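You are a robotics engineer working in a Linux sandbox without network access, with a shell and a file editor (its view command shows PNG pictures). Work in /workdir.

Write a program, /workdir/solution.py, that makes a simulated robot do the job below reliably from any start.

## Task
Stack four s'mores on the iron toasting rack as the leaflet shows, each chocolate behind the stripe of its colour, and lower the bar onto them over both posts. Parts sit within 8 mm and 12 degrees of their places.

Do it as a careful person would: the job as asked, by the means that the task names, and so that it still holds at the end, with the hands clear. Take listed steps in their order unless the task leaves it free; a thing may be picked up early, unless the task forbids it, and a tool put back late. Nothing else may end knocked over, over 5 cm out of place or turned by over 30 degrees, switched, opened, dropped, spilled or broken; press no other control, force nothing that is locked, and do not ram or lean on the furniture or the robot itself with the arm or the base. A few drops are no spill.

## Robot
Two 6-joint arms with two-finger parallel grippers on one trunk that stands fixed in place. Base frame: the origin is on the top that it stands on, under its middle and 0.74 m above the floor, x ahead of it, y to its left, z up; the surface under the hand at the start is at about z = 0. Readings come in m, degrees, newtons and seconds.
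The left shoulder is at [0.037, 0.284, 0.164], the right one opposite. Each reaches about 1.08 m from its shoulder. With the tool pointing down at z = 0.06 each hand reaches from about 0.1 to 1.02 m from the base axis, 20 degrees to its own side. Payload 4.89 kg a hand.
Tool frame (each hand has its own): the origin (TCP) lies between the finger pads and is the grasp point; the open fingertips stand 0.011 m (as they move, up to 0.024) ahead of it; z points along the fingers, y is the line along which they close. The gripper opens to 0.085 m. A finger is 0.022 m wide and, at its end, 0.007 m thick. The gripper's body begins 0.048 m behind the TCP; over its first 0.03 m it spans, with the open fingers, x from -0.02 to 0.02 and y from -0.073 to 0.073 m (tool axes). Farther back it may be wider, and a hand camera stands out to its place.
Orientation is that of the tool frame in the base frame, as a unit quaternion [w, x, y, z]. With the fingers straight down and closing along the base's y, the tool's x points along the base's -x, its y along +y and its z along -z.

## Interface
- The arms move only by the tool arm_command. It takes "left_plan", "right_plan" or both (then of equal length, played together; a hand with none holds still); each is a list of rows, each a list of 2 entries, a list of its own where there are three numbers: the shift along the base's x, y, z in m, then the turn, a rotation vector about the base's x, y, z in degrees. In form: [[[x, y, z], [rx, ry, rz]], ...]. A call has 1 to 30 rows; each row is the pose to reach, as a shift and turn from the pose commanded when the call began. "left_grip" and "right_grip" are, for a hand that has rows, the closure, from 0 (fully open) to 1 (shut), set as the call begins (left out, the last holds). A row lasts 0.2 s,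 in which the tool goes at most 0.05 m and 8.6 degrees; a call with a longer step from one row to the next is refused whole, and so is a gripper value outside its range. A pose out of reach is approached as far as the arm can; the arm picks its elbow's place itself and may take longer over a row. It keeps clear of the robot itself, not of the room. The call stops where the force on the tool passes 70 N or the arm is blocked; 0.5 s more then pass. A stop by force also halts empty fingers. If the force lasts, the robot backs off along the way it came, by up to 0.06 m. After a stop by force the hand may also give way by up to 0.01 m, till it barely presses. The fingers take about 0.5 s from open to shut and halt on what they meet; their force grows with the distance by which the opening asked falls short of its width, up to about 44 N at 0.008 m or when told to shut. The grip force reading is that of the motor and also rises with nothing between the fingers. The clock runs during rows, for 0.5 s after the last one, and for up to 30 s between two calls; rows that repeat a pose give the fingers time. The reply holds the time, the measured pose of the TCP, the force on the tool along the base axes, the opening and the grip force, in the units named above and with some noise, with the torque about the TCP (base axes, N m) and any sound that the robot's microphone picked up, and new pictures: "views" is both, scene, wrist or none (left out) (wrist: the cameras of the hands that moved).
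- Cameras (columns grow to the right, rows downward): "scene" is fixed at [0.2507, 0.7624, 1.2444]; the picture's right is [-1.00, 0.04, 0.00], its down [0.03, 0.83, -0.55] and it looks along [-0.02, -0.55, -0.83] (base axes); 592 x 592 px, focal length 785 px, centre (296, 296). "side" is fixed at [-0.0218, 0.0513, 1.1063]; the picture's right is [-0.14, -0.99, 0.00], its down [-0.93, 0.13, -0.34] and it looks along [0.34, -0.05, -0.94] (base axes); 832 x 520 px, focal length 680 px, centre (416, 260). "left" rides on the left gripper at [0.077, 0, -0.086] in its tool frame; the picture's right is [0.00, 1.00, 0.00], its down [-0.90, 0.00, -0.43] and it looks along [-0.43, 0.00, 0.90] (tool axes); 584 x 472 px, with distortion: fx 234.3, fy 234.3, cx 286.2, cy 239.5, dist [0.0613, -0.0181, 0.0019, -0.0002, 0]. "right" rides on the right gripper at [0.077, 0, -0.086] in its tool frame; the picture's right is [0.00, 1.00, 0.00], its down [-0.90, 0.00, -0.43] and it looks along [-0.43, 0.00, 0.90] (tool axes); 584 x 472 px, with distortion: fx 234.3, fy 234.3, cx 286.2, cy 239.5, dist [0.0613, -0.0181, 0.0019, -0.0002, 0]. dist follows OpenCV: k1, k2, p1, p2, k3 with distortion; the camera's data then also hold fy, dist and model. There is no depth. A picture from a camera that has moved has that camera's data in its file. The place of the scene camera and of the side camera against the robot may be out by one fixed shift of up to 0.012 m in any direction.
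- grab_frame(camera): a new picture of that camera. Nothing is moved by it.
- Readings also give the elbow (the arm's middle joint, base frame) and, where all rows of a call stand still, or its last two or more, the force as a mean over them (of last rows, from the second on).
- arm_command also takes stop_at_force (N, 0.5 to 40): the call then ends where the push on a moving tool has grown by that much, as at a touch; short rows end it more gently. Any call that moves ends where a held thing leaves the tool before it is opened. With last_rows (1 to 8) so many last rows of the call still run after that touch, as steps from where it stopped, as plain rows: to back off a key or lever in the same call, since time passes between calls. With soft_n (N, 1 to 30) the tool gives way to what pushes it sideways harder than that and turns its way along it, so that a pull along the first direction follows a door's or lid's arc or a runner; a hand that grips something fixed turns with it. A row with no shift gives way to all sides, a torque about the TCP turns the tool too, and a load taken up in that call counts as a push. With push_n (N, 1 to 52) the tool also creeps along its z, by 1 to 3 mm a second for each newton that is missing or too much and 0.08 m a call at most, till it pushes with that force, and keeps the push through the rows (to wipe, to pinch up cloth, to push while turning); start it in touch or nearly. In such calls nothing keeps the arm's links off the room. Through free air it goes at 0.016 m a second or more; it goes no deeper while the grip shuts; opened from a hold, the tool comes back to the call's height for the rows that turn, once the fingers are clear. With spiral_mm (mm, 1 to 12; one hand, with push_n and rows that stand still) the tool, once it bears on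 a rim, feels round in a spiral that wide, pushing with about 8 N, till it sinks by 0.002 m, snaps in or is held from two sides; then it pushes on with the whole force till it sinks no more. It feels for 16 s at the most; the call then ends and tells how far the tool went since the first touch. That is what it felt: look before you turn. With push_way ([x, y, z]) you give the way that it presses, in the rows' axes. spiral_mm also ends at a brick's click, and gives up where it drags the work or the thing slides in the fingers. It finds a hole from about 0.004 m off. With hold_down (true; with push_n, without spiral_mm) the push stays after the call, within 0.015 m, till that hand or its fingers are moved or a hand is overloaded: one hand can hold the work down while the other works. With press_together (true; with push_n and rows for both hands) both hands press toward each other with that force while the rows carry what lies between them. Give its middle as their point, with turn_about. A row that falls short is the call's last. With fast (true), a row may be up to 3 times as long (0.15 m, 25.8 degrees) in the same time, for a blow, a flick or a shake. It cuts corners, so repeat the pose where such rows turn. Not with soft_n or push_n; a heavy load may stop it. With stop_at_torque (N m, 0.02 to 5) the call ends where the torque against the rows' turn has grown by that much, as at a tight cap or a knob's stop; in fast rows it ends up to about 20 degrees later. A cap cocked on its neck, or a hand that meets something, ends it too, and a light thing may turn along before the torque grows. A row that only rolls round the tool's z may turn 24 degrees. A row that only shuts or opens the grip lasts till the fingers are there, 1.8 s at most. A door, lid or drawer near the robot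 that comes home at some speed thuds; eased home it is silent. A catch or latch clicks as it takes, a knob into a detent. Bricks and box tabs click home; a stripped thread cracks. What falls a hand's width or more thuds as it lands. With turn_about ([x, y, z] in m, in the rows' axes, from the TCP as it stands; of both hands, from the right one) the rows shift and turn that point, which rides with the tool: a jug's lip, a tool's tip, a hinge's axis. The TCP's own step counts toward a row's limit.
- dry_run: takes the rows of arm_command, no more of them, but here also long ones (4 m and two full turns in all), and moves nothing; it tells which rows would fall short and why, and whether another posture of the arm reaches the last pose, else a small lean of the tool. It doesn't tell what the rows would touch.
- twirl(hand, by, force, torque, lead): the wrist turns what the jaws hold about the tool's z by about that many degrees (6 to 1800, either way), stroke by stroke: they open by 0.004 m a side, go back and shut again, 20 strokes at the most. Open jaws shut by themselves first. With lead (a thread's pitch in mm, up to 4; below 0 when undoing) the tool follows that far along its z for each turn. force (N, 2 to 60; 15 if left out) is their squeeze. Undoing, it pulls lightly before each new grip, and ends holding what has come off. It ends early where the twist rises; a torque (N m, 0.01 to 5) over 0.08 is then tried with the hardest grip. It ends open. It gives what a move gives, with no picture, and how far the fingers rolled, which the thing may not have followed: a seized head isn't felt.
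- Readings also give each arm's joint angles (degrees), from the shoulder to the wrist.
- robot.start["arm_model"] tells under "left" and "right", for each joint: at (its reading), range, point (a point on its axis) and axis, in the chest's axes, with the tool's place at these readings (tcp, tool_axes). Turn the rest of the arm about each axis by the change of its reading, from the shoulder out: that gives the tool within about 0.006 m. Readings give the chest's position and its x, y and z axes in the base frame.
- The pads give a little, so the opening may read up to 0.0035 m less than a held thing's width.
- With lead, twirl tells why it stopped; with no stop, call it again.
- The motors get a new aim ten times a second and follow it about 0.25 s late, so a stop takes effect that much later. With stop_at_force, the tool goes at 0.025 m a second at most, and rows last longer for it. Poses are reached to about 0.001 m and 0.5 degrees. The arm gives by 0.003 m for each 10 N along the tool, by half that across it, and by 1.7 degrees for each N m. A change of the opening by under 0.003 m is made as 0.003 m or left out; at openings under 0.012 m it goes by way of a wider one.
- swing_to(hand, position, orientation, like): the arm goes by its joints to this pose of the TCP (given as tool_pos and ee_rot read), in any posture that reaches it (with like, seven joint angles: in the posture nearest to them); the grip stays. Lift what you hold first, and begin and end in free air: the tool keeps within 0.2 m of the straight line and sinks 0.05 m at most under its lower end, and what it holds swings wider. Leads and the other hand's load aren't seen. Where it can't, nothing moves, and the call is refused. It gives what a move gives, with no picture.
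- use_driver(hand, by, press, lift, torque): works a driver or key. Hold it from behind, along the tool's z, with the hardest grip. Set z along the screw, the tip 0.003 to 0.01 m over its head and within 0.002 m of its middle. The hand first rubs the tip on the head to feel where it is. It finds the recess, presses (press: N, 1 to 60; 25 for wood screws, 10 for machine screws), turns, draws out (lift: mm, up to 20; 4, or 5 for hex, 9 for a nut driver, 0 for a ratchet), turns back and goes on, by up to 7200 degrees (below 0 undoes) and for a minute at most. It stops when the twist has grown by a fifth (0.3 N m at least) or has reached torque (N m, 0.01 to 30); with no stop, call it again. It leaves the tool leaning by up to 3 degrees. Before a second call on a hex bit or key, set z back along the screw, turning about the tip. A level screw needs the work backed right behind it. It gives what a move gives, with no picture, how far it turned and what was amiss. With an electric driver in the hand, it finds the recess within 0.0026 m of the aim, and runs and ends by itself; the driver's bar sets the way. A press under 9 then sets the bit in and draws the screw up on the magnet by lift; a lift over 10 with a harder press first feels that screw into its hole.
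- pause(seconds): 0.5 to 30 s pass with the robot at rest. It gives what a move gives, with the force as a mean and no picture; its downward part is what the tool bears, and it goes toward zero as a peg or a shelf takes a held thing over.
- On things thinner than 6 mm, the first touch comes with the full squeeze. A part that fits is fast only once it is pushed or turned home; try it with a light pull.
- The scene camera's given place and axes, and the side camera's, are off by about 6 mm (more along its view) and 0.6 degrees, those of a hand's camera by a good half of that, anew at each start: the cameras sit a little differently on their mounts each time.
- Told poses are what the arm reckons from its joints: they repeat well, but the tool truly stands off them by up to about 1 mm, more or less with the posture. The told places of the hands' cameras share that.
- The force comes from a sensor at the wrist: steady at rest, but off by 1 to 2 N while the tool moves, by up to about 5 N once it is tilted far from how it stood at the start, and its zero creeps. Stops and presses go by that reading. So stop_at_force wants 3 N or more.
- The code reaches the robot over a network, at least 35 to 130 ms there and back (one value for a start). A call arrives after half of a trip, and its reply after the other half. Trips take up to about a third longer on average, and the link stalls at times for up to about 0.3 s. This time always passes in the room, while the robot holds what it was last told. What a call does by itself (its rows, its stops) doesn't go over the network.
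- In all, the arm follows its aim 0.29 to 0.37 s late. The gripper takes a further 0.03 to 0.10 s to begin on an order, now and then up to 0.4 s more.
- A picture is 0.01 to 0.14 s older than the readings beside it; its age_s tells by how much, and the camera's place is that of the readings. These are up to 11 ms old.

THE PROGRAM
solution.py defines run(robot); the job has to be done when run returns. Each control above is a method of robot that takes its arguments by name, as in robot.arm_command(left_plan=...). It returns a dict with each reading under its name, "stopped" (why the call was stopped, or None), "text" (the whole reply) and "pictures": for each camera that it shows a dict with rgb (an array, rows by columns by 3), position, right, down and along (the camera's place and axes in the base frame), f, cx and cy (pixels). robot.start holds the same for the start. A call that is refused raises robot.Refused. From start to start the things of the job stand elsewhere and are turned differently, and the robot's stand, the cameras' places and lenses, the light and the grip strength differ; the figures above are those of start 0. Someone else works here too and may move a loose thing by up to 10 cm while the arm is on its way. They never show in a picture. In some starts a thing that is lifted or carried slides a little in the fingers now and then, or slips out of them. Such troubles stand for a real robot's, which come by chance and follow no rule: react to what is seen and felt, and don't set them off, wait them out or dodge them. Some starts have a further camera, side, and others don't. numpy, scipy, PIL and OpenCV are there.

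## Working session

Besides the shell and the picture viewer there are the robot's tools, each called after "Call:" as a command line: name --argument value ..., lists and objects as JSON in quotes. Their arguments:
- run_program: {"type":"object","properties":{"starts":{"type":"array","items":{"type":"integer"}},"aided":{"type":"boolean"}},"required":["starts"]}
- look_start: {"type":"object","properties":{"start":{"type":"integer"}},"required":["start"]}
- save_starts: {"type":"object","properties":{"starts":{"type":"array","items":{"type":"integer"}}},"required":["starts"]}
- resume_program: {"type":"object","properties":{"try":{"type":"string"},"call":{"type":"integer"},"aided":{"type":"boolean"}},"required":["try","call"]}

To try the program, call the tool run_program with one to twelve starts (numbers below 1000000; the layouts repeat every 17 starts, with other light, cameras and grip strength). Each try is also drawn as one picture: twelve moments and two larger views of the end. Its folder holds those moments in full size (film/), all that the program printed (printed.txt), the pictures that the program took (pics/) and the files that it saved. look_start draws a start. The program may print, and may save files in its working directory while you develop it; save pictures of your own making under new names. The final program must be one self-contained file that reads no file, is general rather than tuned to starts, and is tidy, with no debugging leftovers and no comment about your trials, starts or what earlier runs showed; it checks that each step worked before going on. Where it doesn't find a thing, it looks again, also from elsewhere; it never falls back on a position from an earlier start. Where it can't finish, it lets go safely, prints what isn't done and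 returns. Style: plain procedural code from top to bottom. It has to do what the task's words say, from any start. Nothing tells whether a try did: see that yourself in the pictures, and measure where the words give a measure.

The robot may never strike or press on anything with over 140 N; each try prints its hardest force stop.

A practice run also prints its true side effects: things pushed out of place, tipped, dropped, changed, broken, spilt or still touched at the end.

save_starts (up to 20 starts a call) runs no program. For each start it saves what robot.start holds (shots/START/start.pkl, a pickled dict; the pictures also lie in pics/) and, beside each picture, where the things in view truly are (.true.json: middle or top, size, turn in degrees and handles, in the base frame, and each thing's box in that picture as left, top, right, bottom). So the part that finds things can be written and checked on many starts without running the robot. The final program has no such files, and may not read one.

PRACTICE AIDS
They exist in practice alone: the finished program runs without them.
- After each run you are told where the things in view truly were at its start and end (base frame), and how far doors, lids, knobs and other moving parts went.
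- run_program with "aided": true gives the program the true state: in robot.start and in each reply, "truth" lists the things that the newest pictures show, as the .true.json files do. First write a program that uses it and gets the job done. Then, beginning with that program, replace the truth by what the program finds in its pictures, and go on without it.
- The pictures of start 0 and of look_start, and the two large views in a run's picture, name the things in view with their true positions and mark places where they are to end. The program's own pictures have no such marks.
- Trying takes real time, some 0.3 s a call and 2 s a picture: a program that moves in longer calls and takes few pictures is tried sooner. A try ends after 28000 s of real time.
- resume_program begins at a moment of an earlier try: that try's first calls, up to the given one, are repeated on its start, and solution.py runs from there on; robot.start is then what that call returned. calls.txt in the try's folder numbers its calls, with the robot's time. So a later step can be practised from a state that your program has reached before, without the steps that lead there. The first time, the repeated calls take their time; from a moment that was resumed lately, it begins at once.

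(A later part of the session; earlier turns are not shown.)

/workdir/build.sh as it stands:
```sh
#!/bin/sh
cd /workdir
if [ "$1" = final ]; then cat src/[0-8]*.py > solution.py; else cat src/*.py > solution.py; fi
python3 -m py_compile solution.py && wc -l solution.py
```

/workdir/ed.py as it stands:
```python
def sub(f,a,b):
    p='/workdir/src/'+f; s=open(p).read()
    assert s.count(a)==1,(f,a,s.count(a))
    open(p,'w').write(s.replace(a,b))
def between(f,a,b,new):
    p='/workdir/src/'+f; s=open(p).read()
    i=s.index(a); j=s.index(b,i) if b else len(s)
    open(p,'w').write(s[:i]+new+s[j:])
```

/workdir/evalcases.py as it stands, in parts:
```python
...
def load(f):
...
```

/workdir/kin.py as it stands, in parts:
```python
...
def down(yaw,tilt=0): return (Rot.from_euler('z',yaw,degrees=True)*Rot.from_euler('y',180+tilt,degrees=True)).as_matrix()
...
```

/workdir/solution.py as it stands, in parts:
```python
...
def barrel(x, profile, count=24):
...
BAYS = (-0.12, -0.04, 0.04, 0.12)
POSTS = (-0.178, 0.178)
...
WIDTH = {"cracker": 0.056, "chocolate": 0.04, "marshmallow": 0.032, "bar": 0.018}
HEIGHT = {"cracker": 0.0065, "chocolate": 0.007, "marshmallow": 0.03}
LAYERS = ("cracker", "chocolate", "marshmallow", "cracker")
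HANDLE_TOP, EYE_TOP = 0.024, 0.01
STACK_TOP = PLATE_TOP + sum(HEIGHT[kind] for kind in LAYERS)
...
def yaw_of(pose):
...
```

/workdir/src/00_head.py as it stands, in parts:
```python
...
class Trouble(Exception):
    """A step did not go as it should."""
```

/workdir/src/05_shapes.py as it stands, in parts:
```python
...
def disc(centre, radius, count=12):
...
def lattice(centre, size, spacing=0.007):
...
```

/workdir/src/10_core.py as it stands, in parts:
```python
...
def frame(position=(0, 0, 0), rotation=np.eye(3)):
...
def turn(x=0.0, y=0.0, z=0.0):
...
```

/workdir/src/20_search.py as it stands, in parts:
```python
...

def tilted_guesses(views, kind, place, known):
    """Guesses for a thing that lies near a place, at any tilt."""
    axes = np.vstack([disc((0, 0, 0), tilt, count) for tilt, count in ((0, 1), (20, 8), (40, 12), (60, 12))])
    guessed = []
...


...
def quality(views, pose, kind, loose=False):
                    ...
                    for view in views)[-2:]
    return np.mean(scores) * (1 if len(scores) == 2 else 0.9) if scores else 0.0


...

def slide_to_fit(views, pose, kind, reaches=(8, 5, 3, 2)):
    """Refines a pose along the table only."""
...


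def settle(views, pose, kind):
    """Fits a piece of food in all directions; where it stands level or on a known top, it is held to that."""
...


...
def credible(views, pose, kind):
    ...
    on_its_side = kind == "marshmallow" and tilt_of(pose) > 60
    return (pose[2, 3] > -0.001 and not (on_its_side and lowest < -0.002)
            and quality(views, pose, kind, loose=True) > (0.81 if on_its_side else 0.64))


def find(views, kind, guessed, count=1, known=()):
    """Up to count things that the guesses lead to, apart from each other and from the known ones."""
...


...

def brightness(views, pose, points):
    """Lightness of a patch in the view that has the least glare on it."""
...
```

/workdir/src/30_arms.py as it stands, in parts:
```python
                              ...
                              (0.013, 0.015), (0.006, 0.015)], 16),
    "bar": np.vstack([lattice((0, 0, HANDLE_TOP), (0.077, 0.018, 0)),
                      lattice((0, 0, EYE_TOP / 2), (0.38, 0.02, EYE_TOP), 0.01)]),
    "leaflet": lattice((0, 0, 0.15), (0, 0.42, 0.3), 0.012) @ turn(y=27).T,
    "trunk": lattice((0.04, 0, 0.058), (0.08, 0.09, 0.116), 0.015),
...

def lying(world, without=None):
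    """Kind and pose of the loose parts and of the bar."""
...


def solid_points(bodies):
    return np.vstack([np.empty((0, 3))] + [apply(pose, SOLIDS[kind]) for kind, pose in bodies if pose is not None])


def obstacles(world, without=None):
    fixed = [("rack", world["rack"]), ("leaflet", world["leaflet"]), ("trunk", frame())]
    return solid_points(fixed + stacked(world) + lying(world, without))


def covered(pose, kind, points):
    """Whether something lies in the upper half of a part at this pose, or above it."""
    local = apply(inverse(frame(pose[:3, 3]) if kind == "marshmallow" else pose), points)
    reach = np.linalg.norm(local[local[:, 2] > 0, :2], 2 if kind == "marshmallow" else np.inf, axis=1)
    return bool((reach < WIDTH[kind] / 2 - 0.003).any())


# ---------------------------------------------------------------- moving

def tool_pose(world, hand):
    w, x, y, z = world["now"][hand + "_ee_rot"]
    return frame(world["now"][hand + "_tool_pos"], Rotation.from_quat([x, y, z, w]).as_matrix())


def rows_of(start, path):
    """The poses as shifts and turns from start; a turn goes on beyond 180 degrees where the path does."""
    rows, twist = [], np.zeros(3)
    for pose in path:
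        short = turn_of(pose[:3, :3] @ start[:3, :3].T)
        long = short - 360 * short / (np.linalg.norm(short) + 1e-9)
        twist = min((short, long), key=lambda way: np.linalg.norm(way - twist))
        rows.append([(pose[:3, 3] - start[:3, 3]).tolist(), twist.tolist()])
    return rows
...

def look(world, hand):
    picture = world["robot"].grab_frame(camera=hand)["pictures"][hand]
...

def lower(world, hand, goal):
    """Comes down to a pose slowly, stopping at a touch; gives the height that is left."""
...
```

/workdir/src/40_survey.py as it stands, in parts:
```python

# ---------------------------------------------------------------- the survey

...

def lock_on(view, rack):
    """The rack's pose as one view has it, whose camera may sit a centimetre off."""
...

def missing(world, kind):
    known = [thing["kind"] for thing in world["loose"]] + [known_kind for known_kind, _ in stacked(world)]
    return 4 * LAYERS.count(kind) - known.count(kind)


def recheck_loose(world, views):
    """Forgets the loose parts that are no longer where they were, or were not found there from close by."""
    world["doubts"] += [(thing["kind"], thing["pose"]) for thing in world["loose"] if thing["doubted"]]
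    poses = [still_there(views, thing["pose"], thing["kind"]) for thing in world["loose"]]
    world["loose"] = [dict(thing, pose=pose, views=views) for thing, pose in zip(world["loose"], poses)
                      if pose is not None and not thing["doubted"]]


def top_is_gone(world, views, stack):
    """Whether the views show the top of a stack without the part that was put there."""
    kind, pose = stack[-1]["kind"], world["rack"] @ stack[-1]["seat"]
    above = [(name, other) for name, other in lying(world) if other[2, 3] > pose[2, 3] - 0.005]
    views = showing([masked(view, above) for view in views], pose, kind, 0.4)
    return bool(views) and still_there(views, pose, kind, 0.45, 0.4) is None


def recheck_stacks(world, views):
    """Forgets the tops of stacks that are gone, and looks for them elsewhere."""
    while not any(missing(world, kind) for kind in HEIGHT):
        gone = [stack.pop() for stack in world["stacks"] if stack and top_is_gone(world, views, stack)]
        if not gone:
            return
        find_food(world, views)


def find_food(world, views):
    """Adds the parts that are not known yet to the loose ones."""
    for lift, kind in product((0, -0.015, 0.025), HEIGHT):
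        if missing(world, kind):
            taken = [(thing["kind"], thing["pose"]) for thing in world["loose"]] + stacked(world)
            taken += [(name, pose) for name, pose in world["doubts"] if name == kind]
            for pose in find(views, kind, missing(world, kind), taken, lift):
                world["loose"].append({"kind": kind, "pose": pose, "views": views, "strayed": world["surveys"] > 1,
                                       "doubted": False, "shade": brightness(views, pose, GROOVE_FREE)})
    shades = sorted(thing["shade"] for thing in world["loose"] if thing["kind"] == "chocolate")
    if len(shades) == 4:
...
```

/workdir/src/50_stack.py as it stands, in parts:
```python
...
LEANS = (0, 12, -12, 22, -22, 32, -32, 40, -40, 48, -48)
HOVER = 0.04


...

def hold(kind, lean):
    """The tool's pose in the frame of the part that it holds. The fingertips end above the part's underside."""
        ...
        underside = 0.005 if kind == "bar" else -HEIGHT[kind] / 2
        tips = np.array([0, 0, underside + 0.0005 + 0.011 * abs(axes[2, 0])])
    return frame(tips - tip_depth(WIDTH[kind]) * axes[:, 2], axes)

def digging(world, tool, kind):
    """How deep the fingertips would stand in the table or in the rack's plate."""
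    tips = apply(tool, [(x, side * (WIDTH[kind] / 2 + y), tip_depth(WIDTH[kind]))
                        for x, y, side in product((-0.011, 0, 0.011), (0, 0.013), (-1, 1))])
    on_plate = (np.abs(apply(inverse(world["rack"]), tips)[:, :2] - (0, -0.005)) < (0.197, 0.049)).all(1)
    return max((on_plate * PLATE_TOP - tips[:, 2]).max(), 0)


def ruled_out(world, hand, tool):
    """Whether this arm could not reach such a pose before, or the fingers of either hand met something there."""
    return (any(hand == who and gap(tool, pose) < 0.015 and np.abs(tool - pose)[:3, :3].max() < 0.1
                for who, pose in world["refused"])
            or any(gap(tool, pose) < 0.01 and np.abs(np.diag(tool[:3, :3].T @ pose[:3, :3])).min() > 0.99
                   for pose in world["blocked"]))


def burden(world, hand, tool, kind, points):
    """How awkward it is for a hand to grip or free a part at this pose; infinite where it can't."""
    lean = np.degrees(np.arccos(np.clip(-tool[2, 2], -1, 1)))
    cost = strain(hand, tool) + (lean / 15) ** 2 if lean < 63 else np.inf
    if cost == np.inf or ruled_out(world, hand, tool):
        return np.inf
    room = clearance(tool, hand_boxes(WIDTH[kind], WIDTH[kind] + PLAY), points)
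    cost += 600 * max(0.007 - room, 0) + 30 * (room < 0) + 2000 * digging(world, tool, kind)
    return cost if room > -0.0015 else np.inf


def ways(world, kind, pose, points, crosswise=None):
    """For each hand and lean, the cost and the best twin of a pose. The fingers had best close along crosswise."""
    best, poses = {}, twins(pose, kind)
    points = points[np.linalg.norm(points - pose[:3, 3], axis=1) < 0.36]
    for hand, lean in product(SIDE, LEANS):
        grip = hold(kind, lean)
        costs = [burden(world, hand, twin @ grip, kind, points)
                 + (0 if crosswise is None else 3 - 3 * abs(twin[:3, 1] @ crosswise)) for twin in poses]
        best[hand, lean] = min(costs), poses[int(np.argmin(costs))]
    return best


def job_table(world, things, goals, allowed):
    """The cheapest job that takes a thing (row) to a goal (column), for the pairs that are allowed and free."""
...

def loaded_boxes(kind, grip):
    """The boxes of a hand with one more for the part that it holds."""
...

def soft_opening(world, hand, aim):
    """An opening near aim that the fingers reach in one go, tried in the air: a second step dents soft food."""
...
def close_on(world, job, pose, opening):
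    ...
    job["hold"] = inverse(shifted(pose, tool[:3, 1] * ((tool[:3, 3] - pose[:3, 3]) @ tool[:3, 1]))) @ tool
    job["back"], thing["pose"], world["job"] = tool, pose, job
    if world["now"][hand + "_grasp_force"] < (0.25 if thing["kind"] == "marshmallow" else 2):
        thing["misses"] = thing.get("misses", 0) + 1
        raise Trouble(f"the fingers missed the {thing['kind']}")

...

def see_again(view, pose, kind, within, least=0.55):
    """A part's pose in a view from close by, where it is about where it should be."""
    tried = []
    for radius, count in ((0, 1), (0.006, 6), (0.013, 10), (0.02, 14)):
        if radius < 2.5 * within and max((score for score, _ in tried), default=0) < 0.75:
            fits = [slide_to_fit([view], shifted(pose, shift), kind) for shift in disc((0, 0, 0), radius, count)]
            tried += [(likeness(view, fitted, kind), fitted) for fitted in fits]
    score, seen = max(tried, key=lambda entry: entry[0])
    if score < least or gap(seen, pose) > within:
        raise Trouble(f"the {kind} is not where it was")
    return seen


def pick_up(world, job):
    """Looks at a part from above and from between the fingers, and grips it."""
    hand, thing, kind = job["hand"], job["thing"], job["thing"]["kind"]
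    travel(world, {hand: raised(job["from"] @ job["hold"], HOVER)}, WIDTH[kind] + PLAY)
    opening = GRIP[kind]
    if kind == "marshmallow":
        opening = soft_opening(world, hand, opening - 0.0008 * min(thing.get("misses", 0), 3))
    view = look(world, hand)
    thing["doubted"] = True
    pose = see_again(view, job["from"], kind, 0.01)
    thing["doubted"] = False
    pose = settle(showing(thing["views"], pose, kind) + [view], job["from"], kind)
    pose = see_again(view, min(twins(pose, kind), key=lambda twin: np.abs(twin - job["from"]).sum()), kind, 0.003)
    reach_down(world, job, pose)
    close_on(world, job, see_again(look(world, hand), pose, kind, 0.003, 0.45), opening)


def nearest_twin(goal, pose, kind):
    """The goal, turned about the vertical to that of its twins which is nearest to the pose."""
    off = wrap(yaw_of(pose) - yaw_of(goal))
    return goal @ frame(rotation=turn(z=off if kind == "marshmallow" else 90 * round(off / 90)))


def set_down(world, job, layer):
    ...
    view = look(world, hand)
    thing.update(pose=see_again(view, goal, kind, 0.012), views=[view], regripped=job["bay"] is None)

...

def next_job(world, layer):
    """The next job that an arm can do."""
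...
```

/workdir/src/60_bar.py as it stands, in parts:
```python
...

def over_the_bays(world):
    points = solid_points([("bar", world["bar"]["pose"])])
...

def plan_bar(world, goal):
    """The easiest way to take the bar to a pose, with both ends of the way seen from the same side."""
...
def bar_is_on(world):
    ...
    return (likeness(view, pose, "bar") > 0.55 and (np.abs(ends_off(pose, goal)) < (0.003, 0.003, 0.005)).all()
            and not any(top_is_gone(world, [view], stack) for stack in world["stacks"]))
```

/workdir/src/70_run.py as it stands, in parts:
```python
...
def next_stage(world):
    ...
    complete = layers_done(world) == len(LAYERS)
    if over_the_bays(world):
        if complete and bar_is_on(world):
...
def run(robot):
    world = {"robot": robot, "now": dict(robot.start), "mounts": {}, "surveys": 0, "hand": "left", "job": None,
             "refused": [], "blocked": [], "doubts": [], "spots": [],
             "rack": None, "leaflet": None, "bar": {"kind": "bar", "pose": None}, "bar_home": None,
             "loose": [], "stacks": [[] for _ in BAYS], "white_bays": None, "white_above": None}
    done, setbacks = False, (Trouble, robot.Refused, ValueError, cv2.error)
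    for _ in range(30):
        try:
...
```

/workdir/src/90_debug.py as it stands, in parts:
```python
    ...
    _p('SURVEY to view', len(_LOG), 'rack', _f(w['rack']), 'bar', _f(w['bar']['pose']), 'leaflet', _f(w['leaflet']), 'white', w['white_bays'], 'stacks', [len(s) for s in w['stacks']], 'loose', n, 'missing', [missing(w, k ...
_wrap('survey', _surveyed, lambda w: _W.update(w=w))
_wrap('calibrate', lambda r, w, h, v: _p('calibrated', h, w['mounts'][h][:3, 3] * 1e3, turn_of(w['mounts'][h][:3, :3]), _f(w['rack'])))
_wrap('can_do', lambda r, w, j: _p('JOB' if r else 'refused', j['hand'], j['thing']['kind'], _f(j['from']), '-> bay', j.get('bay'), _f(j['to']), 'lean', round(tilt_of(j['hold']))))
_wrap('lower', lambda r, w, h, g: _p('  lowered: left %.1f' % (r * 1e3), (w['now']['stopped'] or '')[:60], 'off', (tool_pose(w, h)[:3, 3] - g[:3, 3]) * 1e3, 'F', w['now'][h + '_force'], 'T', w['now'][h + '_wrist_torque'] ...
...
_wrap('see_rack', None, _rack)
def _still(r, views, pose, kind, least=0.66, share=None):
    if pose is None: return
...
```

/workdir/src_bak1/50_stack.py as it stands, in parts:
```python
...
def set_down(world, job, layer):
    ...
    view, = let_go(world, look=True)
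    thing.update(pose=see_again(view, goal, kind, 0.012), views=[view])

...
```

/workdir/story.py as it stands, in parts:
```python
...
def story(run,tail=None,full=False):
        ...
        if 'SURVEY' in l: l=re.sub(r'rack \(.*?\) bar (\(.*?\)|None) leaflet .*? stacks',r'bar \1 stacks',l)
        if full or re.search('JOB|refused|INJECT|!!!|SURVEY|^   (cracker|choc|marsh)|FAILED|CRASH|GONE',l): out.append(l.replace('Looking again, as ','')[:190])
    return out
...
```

```bash
cd /workdir && cat > /tmp/a.py <<'E'
from ed import *
# ---- search
sub('20_search.py','''    return np.mean(scores) * (1 if len(scores) == 2 else 0.9) if scores else 0.0
''','''    return np.mean(scores) if scores else 0.0
''')
sub('20_search.py','''    return (pose[2, 3] > -0.001 and not (on_its_side and lowest < -0.002)
            and quality(views, pose, kind, loose=True) > (0.81 if on_its_side else 0.64))''','''    return (pose[2, 3] > -0.001 and not (on_its_side and lowest < -0.002)
            and quality(views, pose, kind, loose=True) > (0.81 if on_its_side else 0.64) + 0.08 * (len(views) == 1))''')
between('20_search.py','def tilted_guesses(','    axes = np.vstack','''def guesses_near(views, kind, place, known):
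    """Guesses for a piece of food that lies near a place, at any tilt."""
    if kind == "marshmallow":
        return [guess for view in views for guess in guesses(view, kind, frame(place), 0.05)]
''')
between('20_search.py','def find(','def brightness','''def find(views, kind, guessed, known=()):
    """Yields the things that the guesses lead to, apart from each other and from the known ones."""
    found, tried = [], []
    for _, view, guess in sorted(guessed, key=lambda entry: -entry[0]):
        if any(gap(guess, other) < 0.008 and guess[:3, 2] @ other[:3, 2] > 0.95 for other in tried):
            continue
        tried.append(guess)
        others = showing([masked(other, above(known, guess[2, 3])) for other in views], guess, kind)
        if not others:
            continue
        pose = work_out(others, view, guess, kind)
        apart = all(gap(pose, other) > 0.024 or pose[2, 3] - other[2, 3] > (0.03 if name == kind else 0.005)
                    for name, other in [*known, *((kind, other) for other in found)])
        if apart and credible(others, pose, kind):
            found.append(pose)
            yield pose


def odd_places(views, kind, rack, known):
    """Places round the rack that no known thing accounts for, white for a marshmallow and else warm in colour."""
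    grid = grid_of(0.26, 0.004)
    points = apply(rack, grid + (0, 0, 0.02))
    colours, valid = map(np.array, zip(*(laid_out(masked(view, known), points) for view in views)))
    tint = colours.min(-1) / 255 if kind == "marshmallow" else 1 - (colours[..., 2] + 10) / (colours[..., 0] + 10)
    score = cv2.blur((np.maximum(tint, 0) * valid).sum(0) / (valid.sum(0) + 1), (7, 7))
    return [points[cell] for cell in best_places(score, grid, 0.025, 0.1, 3)]


''')
sub('20_search.py','def settle(','''def best_fit(views, pose, kind, radius, reaches=(8, 5, 3, 2)):
    """Quality and pose of the best fit along the table; while none is good, it starts from farther round the pose."""
    tried = []
    for ring, count in ((0, 1), (0.006, 6), (0.013, 10), (0.02, 14)):
        if ring <= radius and max((score for score, _ in tried), default=0) < 0.75:
            fits = [slide_to_fit(views, shifted(pose, shift), kind, reaches) for shift in disc((0, 0, 0), ring, count)]
            tried += [(quality(views, fitted, kind), fitted) for fitted in fits]
    return max(tried, key=lambda entry: entry[0])


def settle(''')
sub('20_search.py','def slide_to_fit(views, pose, kind, reaches=(8, 5, 3, 2)):','def slide_to_fit(views, pose, kind, reaches):')
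# ---- arms
between('30_arms.py','def lying(','def solid_points','''def lying(things):
    """Kind and pose of each of some things whose pose is known."""
    return [(thing["kind"], thing["pose"]) for thing in things if thing["pose"] is not None]


def food(world):
    return stacked(world) + lying(world["loose"])


''')
sub('30_arms.py','''    return solid_points(fixed + stacked(world) + eaves + lying(world, without))''','''    others = [thing for thing in world["loose"] + [world["bar"]] if thing is not without]
    return solid_points(fixed + stacked(world) + eaves + lying(others))''')
# ---- survey
between('40_survey.py','def best_fit(','def lock_on','''def still_there(views, pose, kind, least=0.6, share=None):
    """A known thing's refined pose, or None where the views no longer show it there."""
    views = showing(views, pose, kind, share) if pose is not None else []
    if not views:
        return None
    score, fitted = best_fit(views, pose, kind, 0.015 * (kind in HEIGHT), (4, 3, 2))
    return fitted if gap(fitted, pose) < 0.004 and score > least else None


''')
between('40_survey.py','def missing(',None,'''def missing(world, kind):
    return 4 * LAYERS.count(kind) - [name for name, _ in food(world)].count(kind)


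def strayed(world, kind, pose):
    """Whether a part lies elsewhere than where one of its kind lay at first."""
    return not any(name == kind and gap(pose, spot) < 0.005 and abs(pose[2, 3] - spot[2, 3]) < 0.003
                   and abs(tilt_of(pose) - tilt_of(spot)) < 15 for name, spot in world["spots"])


def recheck_loose(world, views):
    """Forgets the loose parts that have strayed, are no longer where they were, or were not found from close by."""
    kept = [thing for thing in world["loose"]
            if not (thing["doubted"] or strayed(world, thing["kind"], thing["pose"]))]
    kept = [dict(thing, pose=still_there(views, thing["pose"], thing["kind"]), views=views) for thing in kept]
    world["loose"] = [thing for thing in kept if thing["pose"] is not None]


def top_is_gone(world, views, stack):
    """Whether the views show the top of a stack without the part that was put there."""
    kind, pose = stack[-1]["kind"], world["rack"] @ stack[-1]["seat"]
    if covered(raised(pose, HEIGHT[kind] / 2 + 0.003), kind, solid_points(lying(world["loose"])), -0.004):
        return False
    hiding = above(lying(world["loose"] + [world["bar"]]), pose[2, 3] - 0.012 + 0.002)
    views = showing([masked(view, hiding) for view in views], pose, kind, 0.4)
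    return bool(views) and still_there(views, pose, kind, 0.45, 0.4) is None


def note_loose(world, kind, pose, views):
    if world["surveys"] == 1:
        world["spots"].append((kind, pose))
    views = [masked(view, above(food(world), pose[2, 3])) for view in views]
    world["loose"].append({"kind": kind, "pose": pose, "views": views, "doubted": False,
                           "shade": brightness(views, pose, GROOVE_FREE)})


def examine(world, kind, place, views, settled):
    """Looks closely at a place that a part may have strayed to, and notes the part if it is there."""
    near, known = look_around(world, place), settled + lying(world["loose"])
    park(world, world["hand"])
    if len(near) < 2:
        near += sorted(showing(views, frame(place), kind), key=lambda view: gap(view["pose"], frame(place)))[:3]
    pose = next(find(near, kind, guesses_near(near, kind, place, known), known), None)
    if pose is not None:
        note_loose(world, kind, pose, near)


def find_food(world, views, settled):
    """Adds the parts that are neither known nor settled on the rack to the loose ones."""
    for lift, kind in product((0, -0.015, 0.025), HEIGHT):
        known = settled + lying(world["loose"])
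        guessed = level_guesses(views, kind, lift, known) if missing(world, kind) else []
        for pose in find(views, kind, guessed, known):
            if world["surveys"] == 1:
                note_loose(world, kind, pose, views)
            else:
                examine(world, kind, pose[:3, 3], views, settled)
            if not missing(world, kind):
                break
    for kind in [kind for kind in HEIGHT if missing(world, kind) and world["surveys"] > 1]:
        known = settled + lying(world["loose"] + [world["bar"]])
        known += [(name, world[name]) for name in ("boards", "leaflet") if world[name] is not None]
        for place in odd_places(views, kind, world["rack"], known):
            if missing(world, kind):
                examine(world, kind, place, views, settled)
    shades = sorted(thing["shade"] for thing in world["loose"] if thing["kind"] == "chocolate")
    if len(shades) == 4:
        world["white_above"] = np.sqrt(shades[1] * shades[2])


def account_for_food(world, views):
    """Finds every part. The top of a stack counts as gone only once all that could hide it has been found."""
    recheck_loose(world, views)
    while True:
        unseen = [stack for stack in world["stacks"] if stack and top_is_gone(world, views, stack)]
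        settled = [(part["kind"], world["rack"] @ part["seat"]) for stack in world["stacks"] for part in stack
                   if not any(part is other[-1] for other in unseen)]
        find_food(world, views, settled)
        if any(missing(world, kind) for kind in HEIGHT):
            return
        if not [stack.pop() for stack in unseen if top_is_gone(world, views, stack)]:
            return


def rough_rack(views):
    """The rack's pose from the one view that shows it best, or None."""
    score, view, guess = max(level_guesses(views, "rack"), key=lambda entry: entry[0], default=(0, None, None))
    return work_out([view], view, guess, "rack") if score > 1.2 else None


def find_again(views, pose, kind, hidden=(), lifts=(0,)):
    """The pose of a thing other than food, which some things may partly hide; None if it isn't seen."""
    pose = still_there([masked(view, hidden) for view in views], pose, kind, 0.6, 0.15)
    searched = (found for lift in lifts for found in find(views, kind, level_guesses(views, kind, lift)))
    return next(searched, None) if pose is None else pose


def survey(world):
    """Brings the knowledge of where things are up to date, looking from more places while any is missing."""
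    views, rack, bar = [], None, world["bar"]
    dx, dy = 0.015 * turn(z=137 * world["surveys"])[:2, 0] * (world["surveys"] > 0)
    world["surveys"] += 1
    for stations in ROUNDS:
        for x, z, lean, *ys in stations:
            views += look_from(world, {hand: frame((x + dx, y + dy, z), pointing_down(0, lean))
                                       for hand, y in zip(SIDE, ys)})
        if len(world["mounts"]) < len(SIDE):
            world["rack"] = rough_rack(views)
            if world["rack"] is None:
                continue
            for hand in SIDE:
                calibrate(world, hand, views)
            park(world, "right")
        for kind in ("leaflet", "boards"):
            if world[kind] is None:
                world[kind] = find_again(views, None, kind)
        bar["pose"] = find_again(views, bar["pose"], "bar", lifts=(0, 0.01, 0.03, STACK_TOP))
        rack = find_again(views, world["rack"], "rack", stacked(world))
        if rack is None:
            continue
        world["rack"] = rack
        if world["white_bays"] is None:
            read_stripes(world, views)
        account_for_food(world, views)
        if not (world["leaflet"] is None or bar["pose"] is None or any(missing(world, kind) for kind in HEIGHT)):
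            return
    if rack is None:
        raise Trouble("the rack is not to be seen")
''')
sub('40_survey.py','pose[2, 3] - 0.012 + 0.002)','pose[2, 3] - 0.01)')

# ---- planning
sub('50_stack.py','''def hold(kind, lean):''','''def hold(kind, lean, offset=0.0):''')
sub('50_stack.py','''        tips = np.array([0, 0, underside''','''        tips = np.array([offset, 0, underside''')
between('50_stack.py','def digging(','def loaded_boxes','''def digging(world, tool, kind):
    """How deep the ends of the fingers would stand in the floor."""
    ends = FINGER_END + (0, WIDTH[kind] / 2, tip_depth(WIDTH[kind]))
    ends = apply(tool, np.vstack([ends, ends * (1, -1, 1)]))
    return max((floor_under(world, ends) - ends[:, 2]).max(), 0)


def blocked(world, tool):
    """Whether the fingers have met something where they would stand with this pose."""
    tips = (0, 0, 0.022)
    return any(np.linalg.norm(apply(tool, tips) - apply(pose, tips)) < 0.007 and abs(tool[:3, 1] @ pose[:3, 1]) > 0.97
               for pose in world["blocked"])


def burden(world, hand, tool, kind, points):
    """How awkward it is for a hand to grip or free a part at this pose; infinite where it can't."""
    lean = np.degrees(np.arccos(np.clip(-tool[2, 2], -1, 1)))
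    cost = strain(hand, tool) + (lean / 15) ** 2 if lean < 63 else np.inf
    if cost == np.inf or refused(world, hand, tool) or blocked(world, tool):
        return np.inf
    room = clearance(tool, hand_boxes(WIDTH[kind], WIDTH[kind] + PLAY), points)
    depth = digging(world, tool, kind)
    return cost + 600 * max(0.007 - room, 0) + 2000 * depth if room > 0 and depth < 0.003 else np.inf


def ways(world, kind, pose, points, offsets, crosswise=None):
    """For each hand and hold, the cost and the best twin of a pose. The fingers had best close along crosswise."""
    best, poses = {}, twins(pose, kind)
    points = points[np.linalg.norm(points - pose[:3, 3], axis=1) < 0.36]
    for hand, lean, offset in product(SIDE, LEANS, offsets):
        grip = hold(kind, lean, offset)
        costs = [burden(world, hand, twin @ grip, kind, points) + 100 * abs(offset)
                 + (0 if crosswise is None else 3 - 3 * abs(twin[:3, 1] @ crosswise)) for twin in poses]
        best[hand, lean, offset] = min(costs), poses[int(np.argmin(costs))]
    return best


def best_job(world, things, goals, allowed):
    """The job that takes one of the things to a goal that it is allowed, so that those left stay easy; or None."""
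    kind = things[0]["kind"]
    offsets = OFFSETS[kind] if len(things) == 1 else (0,)
    around = [obstacles(world, thing) for thing in things]
    picks = [ways(world, kind, thing["pose"], points, offsets) for thing, points in zip(things, around)]
    jobs, costs = {}, np.full((len(things), len(goals)), 1000.0)
    for column, (bay, goal) in enumerate(goals):
        nearest = int(np.argmin([gap(thing["pose"], goal) for thing in things]))
        places = ways(world, kind, goal, around[nearest], offsets, goal[:3, 1])
        for row, (thing, pick) in enumerate(zip(things, picks)):
            totals = {way: pick[way][0] + places[way][0] + 0.5 * (way[0] != world["hand"]) for way in pick}
            hand, *grip = way = min(totals, key=totals.get)
            suited = bay is None or suits(world, thing, bay)
            if totals[way] < np.inf and suited and not covered(goal, kind, around[row]):
                costs[row, column] = totals[way]
                jobs[row, column] = {"thing": thing, "hand": hand, "hold": hold(kind, *grip), "from": pick[way][1],
                                     "to": places[way][1], "bay": bay}
    return jobs.get(min(zip(*linear_sum_assignment(costs)), key=lambda cell: costs[cell], default=None))


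def plan(world, things, layer):
    """A job that brings one of some like things to its bay or, failing that, to a free spot to be gripped anew."""
    kind = things[0]["kind"]
    bays = [(bay, world["rack"] @ seat(bay, layer)) for bay, stack in enumerate(world["stacks"])
            if len(stack) == layer and kind == LAYERS[layer]]
    job = best_job(world, things, bays)
    awkward = [thing for thing in things if strayed(world, kind, thing["pose"]) or tilt_of(thing["pose"]) > 1]
    if job is None and awkward:
        spots = [(None, pose) for name, pose in world["spots"] if name == kind and tilt_of(pose) < 1]
        return best_job(world, awkward, spots)
    return job


''')
sub('50_stack.py','def best_job(world, things, goals, allowed):\n    """The job that takes one of the things to a goal that it is allowed, so that those left stay easy; or None."""','def best_job(world, things, goals):\n    """The job that takes one of the things to a goal (bay and pose) and leaves the easiest rest; or None."""')
sub('50_stack.py','HOVER = 0.04\n','''OFFSETS = {"cracker": (0, 0.016, -0.016), "chocolate": (0, 0.011, -0.011), "marshmallow": (0,)}
HOVER = 0.04
FINGER_END = lattice((0, 0.0065, -0.004), (0.022, 0.013, 0.008), 0.0045)
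''')
sub('50_stack.py','''    job["back"], thing["pose"], world["job"] = tool, pose, job
''','''    job["back"], thing["pose"], world["job"], world["blocked"] = tool, pose, job, []
''')
between('50_stack.py','def see_again(','def nearest_twin','''def see_again(view, pose, kind, within, least=0.55):
    """A part's pose in a view from close by, where it is about where it should be."""
    if not showing([view], pose, kind, 0.2):
        return pose
    score, seen = best_fit([view], pose, kind, 2.2 * within)
    if score < least or gap(seen, pose) > within:
        raise Trouble(f"the {kind} is not where it was")
    return seen


def pick_up(world, job):
    """Looks at a part from above and from between the fingers, grips it, and draws it from under what covers it."""
    hand, thing, kind = job["hand"], job["thing"], job["thing"]["kind"]
    hiding = above(food(world), thing["pose"][2, 3])
    world["attempts"].append(thing["pose"])
    travel(world, {hand: raised(job["from"] @ job["hold"], HOVER)}, WIDTH[kind] + PLAY)
    opening = GRIP[kind]
    if kind == "marshmallow":
        opening = soft_opening(world, hand, opening - 0.0008 * min(attempts(world, thing) - 1, 3))
    view = masked(look(world, hand), hiding)
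    thing["doubted"] = True
    pose = see_again(view, job["from"], kind, 0.01)
    thing["doubted"] = False
    pose = settle(showing(thing["views"], pose, kind) + [view], job["from"], kind)
    pose = see_again(view, min(twins(pose, kind), key=lambda twin: np.abs(twin - job["from"]).sum()), kind, 0.003)
    reach_down(world, job, pose)
    close_on(world, job, see_again(masked(look(world, hand), hiding), pose, kind, 0.003, 0.45), opening)
    points = solid_points([body for body in hiding if body[1][2, 3] > STACK_TOP - 0.01])
    ways_out = np.vstack([disc((0, 0, length / 2), length, 16) for length in np.arange(0, 0.04, 0.004)])
    way_out = next((way for way in ways_out if not covered(shifted(thing["pose"], way), kind, points, 0.004)), None)
    if way_out is not None and way_out.any():
        move(world, {hand: straight(job["back"], shifted(job["back"], way_out), 0.003)})


''')
sub('50_stack.py','''        thing["misses"] = thing.get("misses", 0) + 1
''','')
sub('50_stack.py','views=[view], regripped=job["bay"] is None)','views=[view])')
sub('50_stack.py','def soft_opening(','''def attempts(world, thing):
    """How often a hand has set out for a part at this place."""
    return sum(np.linalg.norm(pose[:3, 3] - thing["pose"][:3, 3]) < 0.005 for pose in world["attempts"])


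def soft_opening(''')
between('50_stack.py','def next_job(',None,'''def over_the_bays(world, thing):
    points = solid_points(lying([thing]))
    return any(covered(world["rack"] @ seat(bay, 0), "cracker", points) for bay in range(len(BAYS)))


def first_stray(world, layer):
    """The highest of the strayed parts that are due or lie in the way, or None."""
    strays = [thing for thing in world["loose"] if strayed(world, thing["kind"], thing["pose"])
              and (thing["kind"] == LAYERS[layer] or over_the_bays(world, thing)
                   or any(covered(other["pose"], other["kind"], solid_points(lying([thing])), -0.003)
                          for other in world["loose"] if other is not thing))]
    return max(strays, key=lambda thing: thing["pose"][2, 3], default=None)


def next_job(world, things, layer):
    """The next job with one of these things that an arm can do, or None."""
    for _ in range(150):
        job = plan(world, things, layer) if things else None
        if job is None or can_do(world, job):
            return job
    return None


def roomier_pose(world, thing):
    """A pose that a part can be drawn to with few bumps and where it is easy to grip."""
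    kind, pose, points, options = thing["kind"], thing["pose"], obstacles(world, thing), []
    points = points[np.linalg.norm(points - pose[:3, 3], axis=1) < 0.25]
    shifts = np.vstack([disc((0, 0, 0), length) for length in (0.02, 0.04, 0.07)])
    for shift, twist in product(shifts, (0, 22, -22, 45, -45)):
        end = nudged(pose, np.array([*shift, 0, 0, twist]))
        bumps = 0
        for step in straight(pose, end, 0.005):
            body = apply(step, SOLIDS[kind])
            bumps += covered(step, kind, points, -0.001) or (floor_under(world, body) - body[:, 2]).max() > 0.003
        rest = frame((*end[:2, 3], floor_under(world, body).max() + HEIGHT[kind] / 2), levelled(end)[:3, :3])
        ease = min(burden(world, hand, twin @ hold(kind, 0), kind, points) for hand, twin in product(SIDE, twins(rest, kind)))
        tried = sum(gap(end, other) < 0.015 for other in world["attempts"])
        options.append((3 * bumps + min(ease, 20) + 20 * tried + 30 * np.linalg.norm(shift) + abs(twist) / 30, end))
    return min(options, key=lambda option: option[0])[1]


def drag(world, thing):
    """Presses the fingertips lightly on a part that can't be gripped, and draws it to where there is more room."""
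    kind, pose, end = thing["kind"], thing["pose"], roomier_pose(world, thing)
    opening, points, options = WIDTH[kind] / 2 - 0.004, obstacles(world, thing), []
    world["attempts"].append(end)
    ahead = (end - pose)[:3, 3] / gap(end, pose) * WIDTH[kind]
    top = min(apply(pose, SOLIDS[kind])[:, 2].max(), 0.07)
    for hand, yaw, share in product(SIDE, range(0, 360, 30), (0, 0.25)):
        tool = frame((*(pose[:3, 3] + share * ahead)[:2], pose[2, 3] + HEIGHT[kind] / 2 + tip_depth(opening)),
                     pointing_down(yaw))
        tools = tool, end @ inverse(pose) @ tool
        room = min(clearance(tool, hand_boxes(opening, opening), points) for tool in tools)
        options.append((sum(strain(hand, tool) for tool in tools) + 1000 * max(0.008 - room, 0) + 4 * share, hand, tools))
    cost, hand, (first, last) = min(options, key=lambda option: option[0])
    if cost == np.inf:
        raise Trouble(f"neither arm reaches the {kind}")
    take_turn(world, hand)
    travel(world, {hand: raised(first, HOVER)}, opening)
    height = lower(world, hand, raised(first, -0.003)) - 0.003
    follow(world, {hand: [raised(first, height)] * 3 + straight(raised(first, height), raised(last, height), 0.004)},
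           push_n=4)
    lift(world, hand, HOVER)


def stack_layer(world):
    """Puts the next layer on all four bays. A strayed part goes first, and the table is surveyed again after it."""
    layer = layers_done(world)
    while layers_done(world) == layer:
        stray = first_stray(world, layer)
        things = [stray] if stray else [thing for thing in world["loose"] if thing["kind"] == LAYERS[layer]]
        job = None if stray and attempts(world, stray) > 2 else next_job(world, things, layer)
        if job:
            pick_up(world, job)
            set_down(world, job, layer)
            accept(world, job["thing"])
        elif stray:
            drag(world, stray)
        else:
            world["blocked"].clear()
            raise Trouble(f"no {LAYERS[layer]} can be brought to the rack")
        if stray:
            return
''')
sub('50_stack.py','''    top = min(apply(pose, SOLIDS[kind])[:, 2].max(), 0.07)
''','')
between('60_bar.py','def over_the_bays(','def plan_bar','')
sub('70_run.py','over_the_bays(world):','over_the_bays(world, world["bar"]):')
sub('70_run.py','''"refused": [], "blocked": [], "doubts": [], "spots": [],
             "rack": None, "leaflet": None, ''','''"refused": [], "blocked": [], "attempts": [], "spots": [],
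             "rack": None, "leaflet": None, "boards": None, ''')
sub('70_run.py','range(30)','range(50)')
sub('60_bar.py','''            and not any(top_is_gone(world, [view], stack) for stack in world["stacks"]))''','''            and not [stack.pop() for stack in world["stacks"] if top_is_gone(world, [view], stack)])''')
E
python3 - < /tmp/a.py; grep -n "slide_to_fit\|lying(" src/*.py | grep -v "^src/[2-5]0"
```

```text
src/90_debug.py:57:        s = slide_to_fit([view], pose, kind)Traceback (most recent call last):
  File "<stdin>", line 66, in <module>
  File "/workdir/ed.py", line 3, in sub
    assert s.count(a)==1,(f,a,s.count(a))
           ^^^^^^^^^^^^^
AssertionError: ('30_arms.py', '    return solid_points(fixed + stacked(world) + eaves + lying(world, without))', 0)
```

```bash
cd /workdir && cp /tmp/a.py /tmp/second.py && cat > /tmp/first.py <<'E'
from ed import *
sub('30_arms.py','''    "bar": np.vstack([lattice((0, 0, HANDLE_TOP), (0.077, 0.018, 0)),
                      lattice((0, 0, EYE_TOP / 2), (0.38, 0.02, EYE_TOP), 0.01)]),
''','''    "bar": np.vstack([lattice((0, 0, 0.014), (0.077, 0.018, 0.02)), lattice((0, 0, 0.004), (0.34, 0.0166, 0))]
                     + [barrel(x, [(0.0116, 0.004), (0.0116, EYE_TOP), (0.005, EYE_TOP)], 12) for x in POSTS]),
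''')
between('30_arms.py','def obstacles(','# -------','''def obstacles(world, without=None):
    """Points on all that a hand has to keep clear of, and under the tops of the stacks, where it can't come down."""
    fixed = [("rack", world["rack"]), ("leaflet", world["leaflet"]), ("trunk", frame())]
    eaves = [(kind, raised(pose, -0.018)) for kind, pose in above(stacked(world), STACK_TOP - 0.02)]
    return solid_points(fixed + stacked(world) + eaves + lying(world, without))


def floor_under(world, points):
    """The height of the table, the rack's plate, a board or a rail under each point."""
    heights = np.zeros(len(points))
    for kind, slabs in SLABS.items():
        if world[kind] is not None:
            inside = np.abs(apply(inverse(world[kind]), points)[:, None, :2] - slabs[:, :2]) < slabs[:, 2:4] / 2 + 0.001
            heights = np.maximum(heights, (inside.all(2) * slabs[:, 4]).max(1))
    return heights


def covered(pose, kind, points, margin=0.002):
    """Whether something lies in the upper half of a part at this pose, or straight above it."""
    pose = frame(pose[:3, 3]) if kind == "marshmallow" else pose
    local = apply(inverse(pose), points)
    height = local[:, 2] / max(pose[2, 2], 0.1)
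    reach = np.linalg.norm(local[:, :2] - np.outer(height, pose[2, :2]), 2 if kind == "marshmallow" else np.inf, axis=1)
    return bool(((height > 0) & (reach < WIDTH[kind] / 2 + margin)).any())


''')
sub('30_arms.py','''def lower(world''','''def look_around(world, place):
    """Close views of a place from up to four sides."""
    points, stations = obstacles(world), {hand: [] for hand in SIDE}
    for hand, yaw in product(SIDE, (-135, -45, 45, 135)):
        tools = (frame(place, pointing_down(yaw, lean)) @ frame((0, 0, -0.115)) for lean in (-12, 0, 15))
        stations[hand] += [tool for tool in tools if strain(hand, tool) < 2 and not refused(world, hand, tool)
                           and clearance(tool, hand_boxes(0.03, WIDE_OPEN), points) > 0.014][:1]
    hand = max(SIDE, key=lambda hand: len(stations[hand]) + SIDE[hand] * place[1])
    take_turn(world, hand)
    return [look_from(world, {hand: tool})[0] for tool in stations[hand]]


def lower(world''')
sub('30_arms.py','''def look(world''','''def refused(world, hand, tool):
    """Whether this arm could not reach such a pose before."""
    return any(hand == who and gap(tool, pose) < 0.015 and np.abs(tool - pose)[:3, :3].max() < 0.1
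               for who, pose in world["refused"])


def look(world''')
between('40_survey.py','def still_there(','def lock_on','def best_fit(\n')
E
python3 - < /tmp/first.py && python3 - <<'E'
s=open('/tmp/second.py').read()
i=s.index("sub('30_arms.py','''    return solid_points(fixed")
exec("from ed import *\n"+s[i:])
E
grep -n "slide_to_fit\|lying(" src/*.py | grep -v "^src/[2-5]0"; ./build.sh final; python3 -m pyflakes solution.py 2>&1 | head; awk 'length>120{print FILENAME": "FNR}' src/[0-8]*.py
```

```text
src/90_debug.py:57:        s = slide_to_fit([view], pose, kind)
1590 solution.py
python3.13: No module named pyflakes
src/50_stack.py: 346
src/50_stack.py: 363
```

```bash
cd /workdir && for r in runs/019*; do echo "$r $(stat -c %y $r/solution.py | cut -c12-19) $(stat -c %y $r/log.txt | cut -c12-19) $(tail -n1 $r/log.txt) $(wc -l < $r/calls.txt)"; done; tail -n 5 runs/019_start114/calls.txt; grep -n "SURVEY" runs/019_start114/log.txt | cut -c1-60 | tail -n 8
```

```text
runs/019_start102 19:00:16 19:59:59 [3581s t=2443] end 936
runs/019_start103 18:59:54 19:42:39 [2564s t=2669] end 1178
runs/019_start104 19:00:16 19:12:20 [ 722s t=596] end 254
runs/019_start105 18:59:54 19:25:49 [1554s t=1327] end 564
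runs/019_start106 19:00:38 19:24:03 [1402s t=1432] end 663
runs/019_start107 18:59:54 19:36:10 [2175s t=1722] end 725
runs/019_start108 18:59:53 19:44:46 [2692s t=2328] end 969
runs/019_start109 19:00:41 19:25:14 [1469s t=1411] end 621
runs/019_start110 19:00:15 19:16:17 [ 959s t=1045] end 487
runs/019_start111 19:00:16 19:18:20 [1082s t=1265] end 561
runs/019_start112 19:00:41 19:29:43 [1738s t=1376] end 585
runs/019_start114 19:00:37 19:12:17 [ 698s t=649] end 280
276 644.7 s grab_frame
277 644.8 s grab_frame
278 648.6 s arm_command
279 648.7 s grab_frame
280 648.9 s grab_frame
60:[ 409s t=258] SURVEY to view 38 rack (276.5,-2.8,0.0 yaw 
82:[ 477s t=340] SURVEY to view 52 rack (276.6,-2.7,0.0 yaw 
93:[ 511s t=395] SURVEY to view 62 rack (276.5,-2.7,0.0 yaw 
125:[ 595s t=513] SURVEY to view 80 rack (276.6,-2.5,0.0 yaw
137:[ 634s t=567] SURVEY to view 90 rack (276.6,-2.7,0.0 yaw
140:[ 656s t=594] SURVEY to view 98 rack (276.6,-2.7,0.0 yaw
143:[ 678s t=622] SURVEY to view 106 rack (276.4,-2.7,0.0 ya
146:[ 697s t=649] SURVEY to view 114 rack (276.7,-2.6,0.0 ya
```

```bash
cd /workdir && cat > /tmp/a.py <<'E'
from ed import *
between('50_stack.py','def roomier_pose(','def stack_layer','''def roomier_pose(world, thing):
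    """A new pose that a part can be drawn to with few bumps, and where it is easy to grip."""
    kind, pose, points, options = thing["kind"], thing["pose"], obstacles(world, thing), []
    points = points[np.linalg.norm(points - pose[:3, 3], axis=1) < 0.25]
    shifts = np.vstack([disc((0, 0, 0), length) for length in (0.02, 0.04, 0.07)])
    for shift, twist in product(shifts, (0, 22, -22, 45, -45)):
        end, cost = nudged(pose, np.array([*shift, 0, 0, twist])), 30 * np.linalg.norm(shift) + abs(twist) / 30
        for step in straight(pose, end, 0.005):
            body = apply(step, SOLIDS[kind])
            floor = floor_under(world, body)
            cost += 3 * (covered(step, kind, points, -0.001) or (floor - body[:, 2]).max() > 0.003)
        rest = frame((*end[:2, 3], floor.max() + HEIGHT[kind] / 2), turn(z=yaw_of(end)))
        cost += min(20, *(burden(world, hand, twin @ hold(kind, 0), kind, points)
                          for hand, twin in product(SIDE, twins(rest, kind))))
        options.append((cost + 20 * attempts(world, end, 0.015), end))
    return min(options, key=lambda option: option[0])[1]


def drag(world, thing):
    """Presses the fingertips lightly on a part that can't be gripped, and draws it to where there is more room."""
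    kind, pose, end = thing["kind"], thing["pose"], roomier_pose(world, thing)
    opening, points, options = WIDTH[kind] / 2 - 0.004, obstacles(world, thing), []
    world["attempts"].append(end)
    for hand, yaw, ahead in product(SIDE, range(0, 360, 30), (0, WIDTH[kind] / 4)):
        tips = pose[:3, 3] + (end - pose)[:3, 3] * ahead / gap(end, pose) + (0, 0, HEIGHT[kind] / 2)
        first = raised(frame(tips, pointing_down(yaw)), tip_depth(opening))
        tools = first, end @ inverse(pose) @ first
        cost = sum(strain(hand, tool) + 600 * max(0.007 - clearance(tool, hand_boxes(opening, opening), points), 0)
                   for tool in tools)
        options.append((cost + 100 * ahead, hand, tools))
    cost, hand, tools = min(options, key=lambda option: option[0])
    if cost == np.inf:
        raise Trouble(f"neither arm reaches the {kind}")
    take_turn(world, hand)
    travel(world, {hand: raised(tools[0], HOVER)}, opening)
    touch = lower(world, hand, raised(tools[0], -0.004)) - 0.004
    first, last = (raised(tool, touch) for tool in tools)
    follow(world, {hand: [first] * 3 + straight(first, last, 0.004) + [last]}, push_n=4)
    lift(world, hand, HOVER)


''')
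between('50_stack.py','def attempts(','def soft_opening','''def attempts(world, pose, within=0.005):
    """How often a hand has set out for a part at this place, or to draw one there."""
    return sum(np.linalg.norm(other[:3, 3] - pose[:3, 3]) < within for other in world["attempts"])


''')
sub('50_stack.py','min(attempts(world, thing) - 1, 3)','min(attempts(world, thing["pose"]) - 1, 3)')
sub('50_stack.py','attempts(world, stray) > 2','attempts(world, stray["pose"]) > 2')
sub('90_debug.py','s = slide_to_fit([view], pose, kind)','s = slide_to_fit([view], pose, kind, (8, 5, 3, 2))')
sub('90_debug.py',"def _still(r, views, pose, kind, least=0.66, share=None):","def _still(r, views, pose, kind, least=0.6, share=None):")
sub('90_debug.py',"_wrap('survey', _surveyed, lambda w: _W.update(w=w))",'''_RESUME = None
def _resume(w):
    if _RESUME and 'w' not in _W:
        import os, glob
        old = pickle.load(open(glob.glob(f"/workdir/runs/{_RESUME}_{os.getcwd().split('_')[-1]}/log.pkl")[0], 'rb'))[1]
        old['spots'] += [(t['kind'], t['pose']) for t in old['loose'] if t.get('strayed') is False]
        w.update({k: v for k, v in old.items() if k in w and k not in ('refused', 'blocked', 'attempts')})
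    _W.update(w=w)
_wrap('survey', _surveyed, _resume)
_wrap('examine', lambda r, w, k, p, v, s: _p('EXAMINE', k, p * 1e3, 'view', len(_LOG), 'missing', missing(w, k), _f(w['loose'][-1]['pose']) if w['loose'] else '', _truth(w['loose'][-1]['pose'], k) if w['loose'] else ''))
_wrap('roomier_pose', lambda r, w, t: _p('DRAG', t['kind'], _f(t['pose']), '->', _f(r)))
_wrap('drag', lambda r, w, t: _p('  dragged'))''')
sub('90_debug.py',"""'lean', round(tilt_of(j['hold']))))""","""'lean', round(tilt_of(j['hold'])), 'hold', j['hold'][:3, 3] * 1e3))""")
E
python3 - < /tmp/a.py; sed -i 's/JOB|refused|INJECT/JOB|refused|EXAMINE|DRAG|INJECT/' story.py; ./build.sh && echo "_RESUME = '019'" >> solution.py; for r in 102 104 105 107 112 114; do tail -n1 runs/019_start$r/calls.txt; done
```

```text
1706 solution.py
936 2443.0 s grab_frame
254 596.0 s arm_command
564 1327.2 s grab_frame
725 1722.3 s grab_frame
585 1376.3 s grab_frame
280 648.9 s grab_frame
```

Call:
resume_program --try "019_start114" --call 280 --aided true

```text
start 114: the program ran to its end; ended at 1190 s after 245 calls; force stops 0; side effects: none; picture: runs/020_start114/film.png
truly, at the start (base frame, m): iron toasting rack middle [0.271, -0.002, 0.038], turned -91.0 degrees; graham cracker middle [0.334, 0.263, 0.018], turned -102.0 degrees; graham cracker middle [0.339, 0.351, 0.018], turned -88.0 degrees; graham cracker middle [0.246, 0.276, 0.018], turned -86.0 degrees; graham cracker middle [0.253, 0.359, 0.018], turned -91.0 degrees; graham cracker middle [0.337, -0.26, 0.018], turned -94.0 degrees; graham cracker middle [0.34, -0.338, 0.018], turned -86.0 degrees; graham cracker middle [0.253, -0.275, 0.018], turned -85.0 degrees; graham cracker middle [0.256, -0.36, 0.018],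 turned -84.0 degrees; milk chocolate square middle [0.435, 0.12, 0.019], turned -90.0 degrees; white chocolate square middle [0.435, 0.267, 0.019], turned -90.0 degrees; milk chocolate square middle [0.433, 0.183, 0.019], turned -93.0 degrees; white chocolate square middle [0.433, 0.324, 0.019], turned -87.0 degrees; marshmallow middle [0.148, -0.018, 0.015], turned -73.0 degrees; marshmallow middle [0.441, -0.1, 0.023], turned 8.0 degrees; marshmallow middle [0.469, 0.038, 0.015], turned -144.0 degrees
truly, at the end (base frame, m): iron toasting rack middle [0.271, -0.002, 0.038], turned -91.0 degrees; graham cracker middle [0.276, -0.042, 0.009], turned 89.0 degrees; graham cracker middle [0.277, 0.037, 0.009], turned -1.0 degrees; graham cracker middle [0.276, -0.043, 0.052], turned 179.0 degrees; graham cracker middle [0.278, 0.117, 0.052], turned 179.0 degrees; graham cracker middle [0.278, 0.117, 0.009], turned -90.0 degrees; graham cracker middle [0.275, -0.122, 0.009], turned 88.0 degrees; graham cracker middle [0.277, 0.038, 0.052], turned 179.0 degrees; graham cracker middle [0.275, -0.123, 0.052], turned 179.0 degrees; milk chocolate square middle [0.279, 0.118, 0.016], turned -1.0 degrees; white chocolate square middle [0.278, 0.037, 0.016], turned -92.0 degrees; milk chocolate square middle [0.275, -0.042, 0.016], turned 91.0 degrees; white chocolate square middle [0.276, -0.123, 0.016], turned 0.0 degrees; marshmallow middle [0.275, -0.124, 0.034], turned 11.0 degrees; marshmallow middle [0.277, 0.037, 0.034], turned -84.0 degrees; marshmallow middle [0.279, 0.117, 0.034], turned 132.0 degrees
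The four s'mores are stacked and the bar is on them.
```

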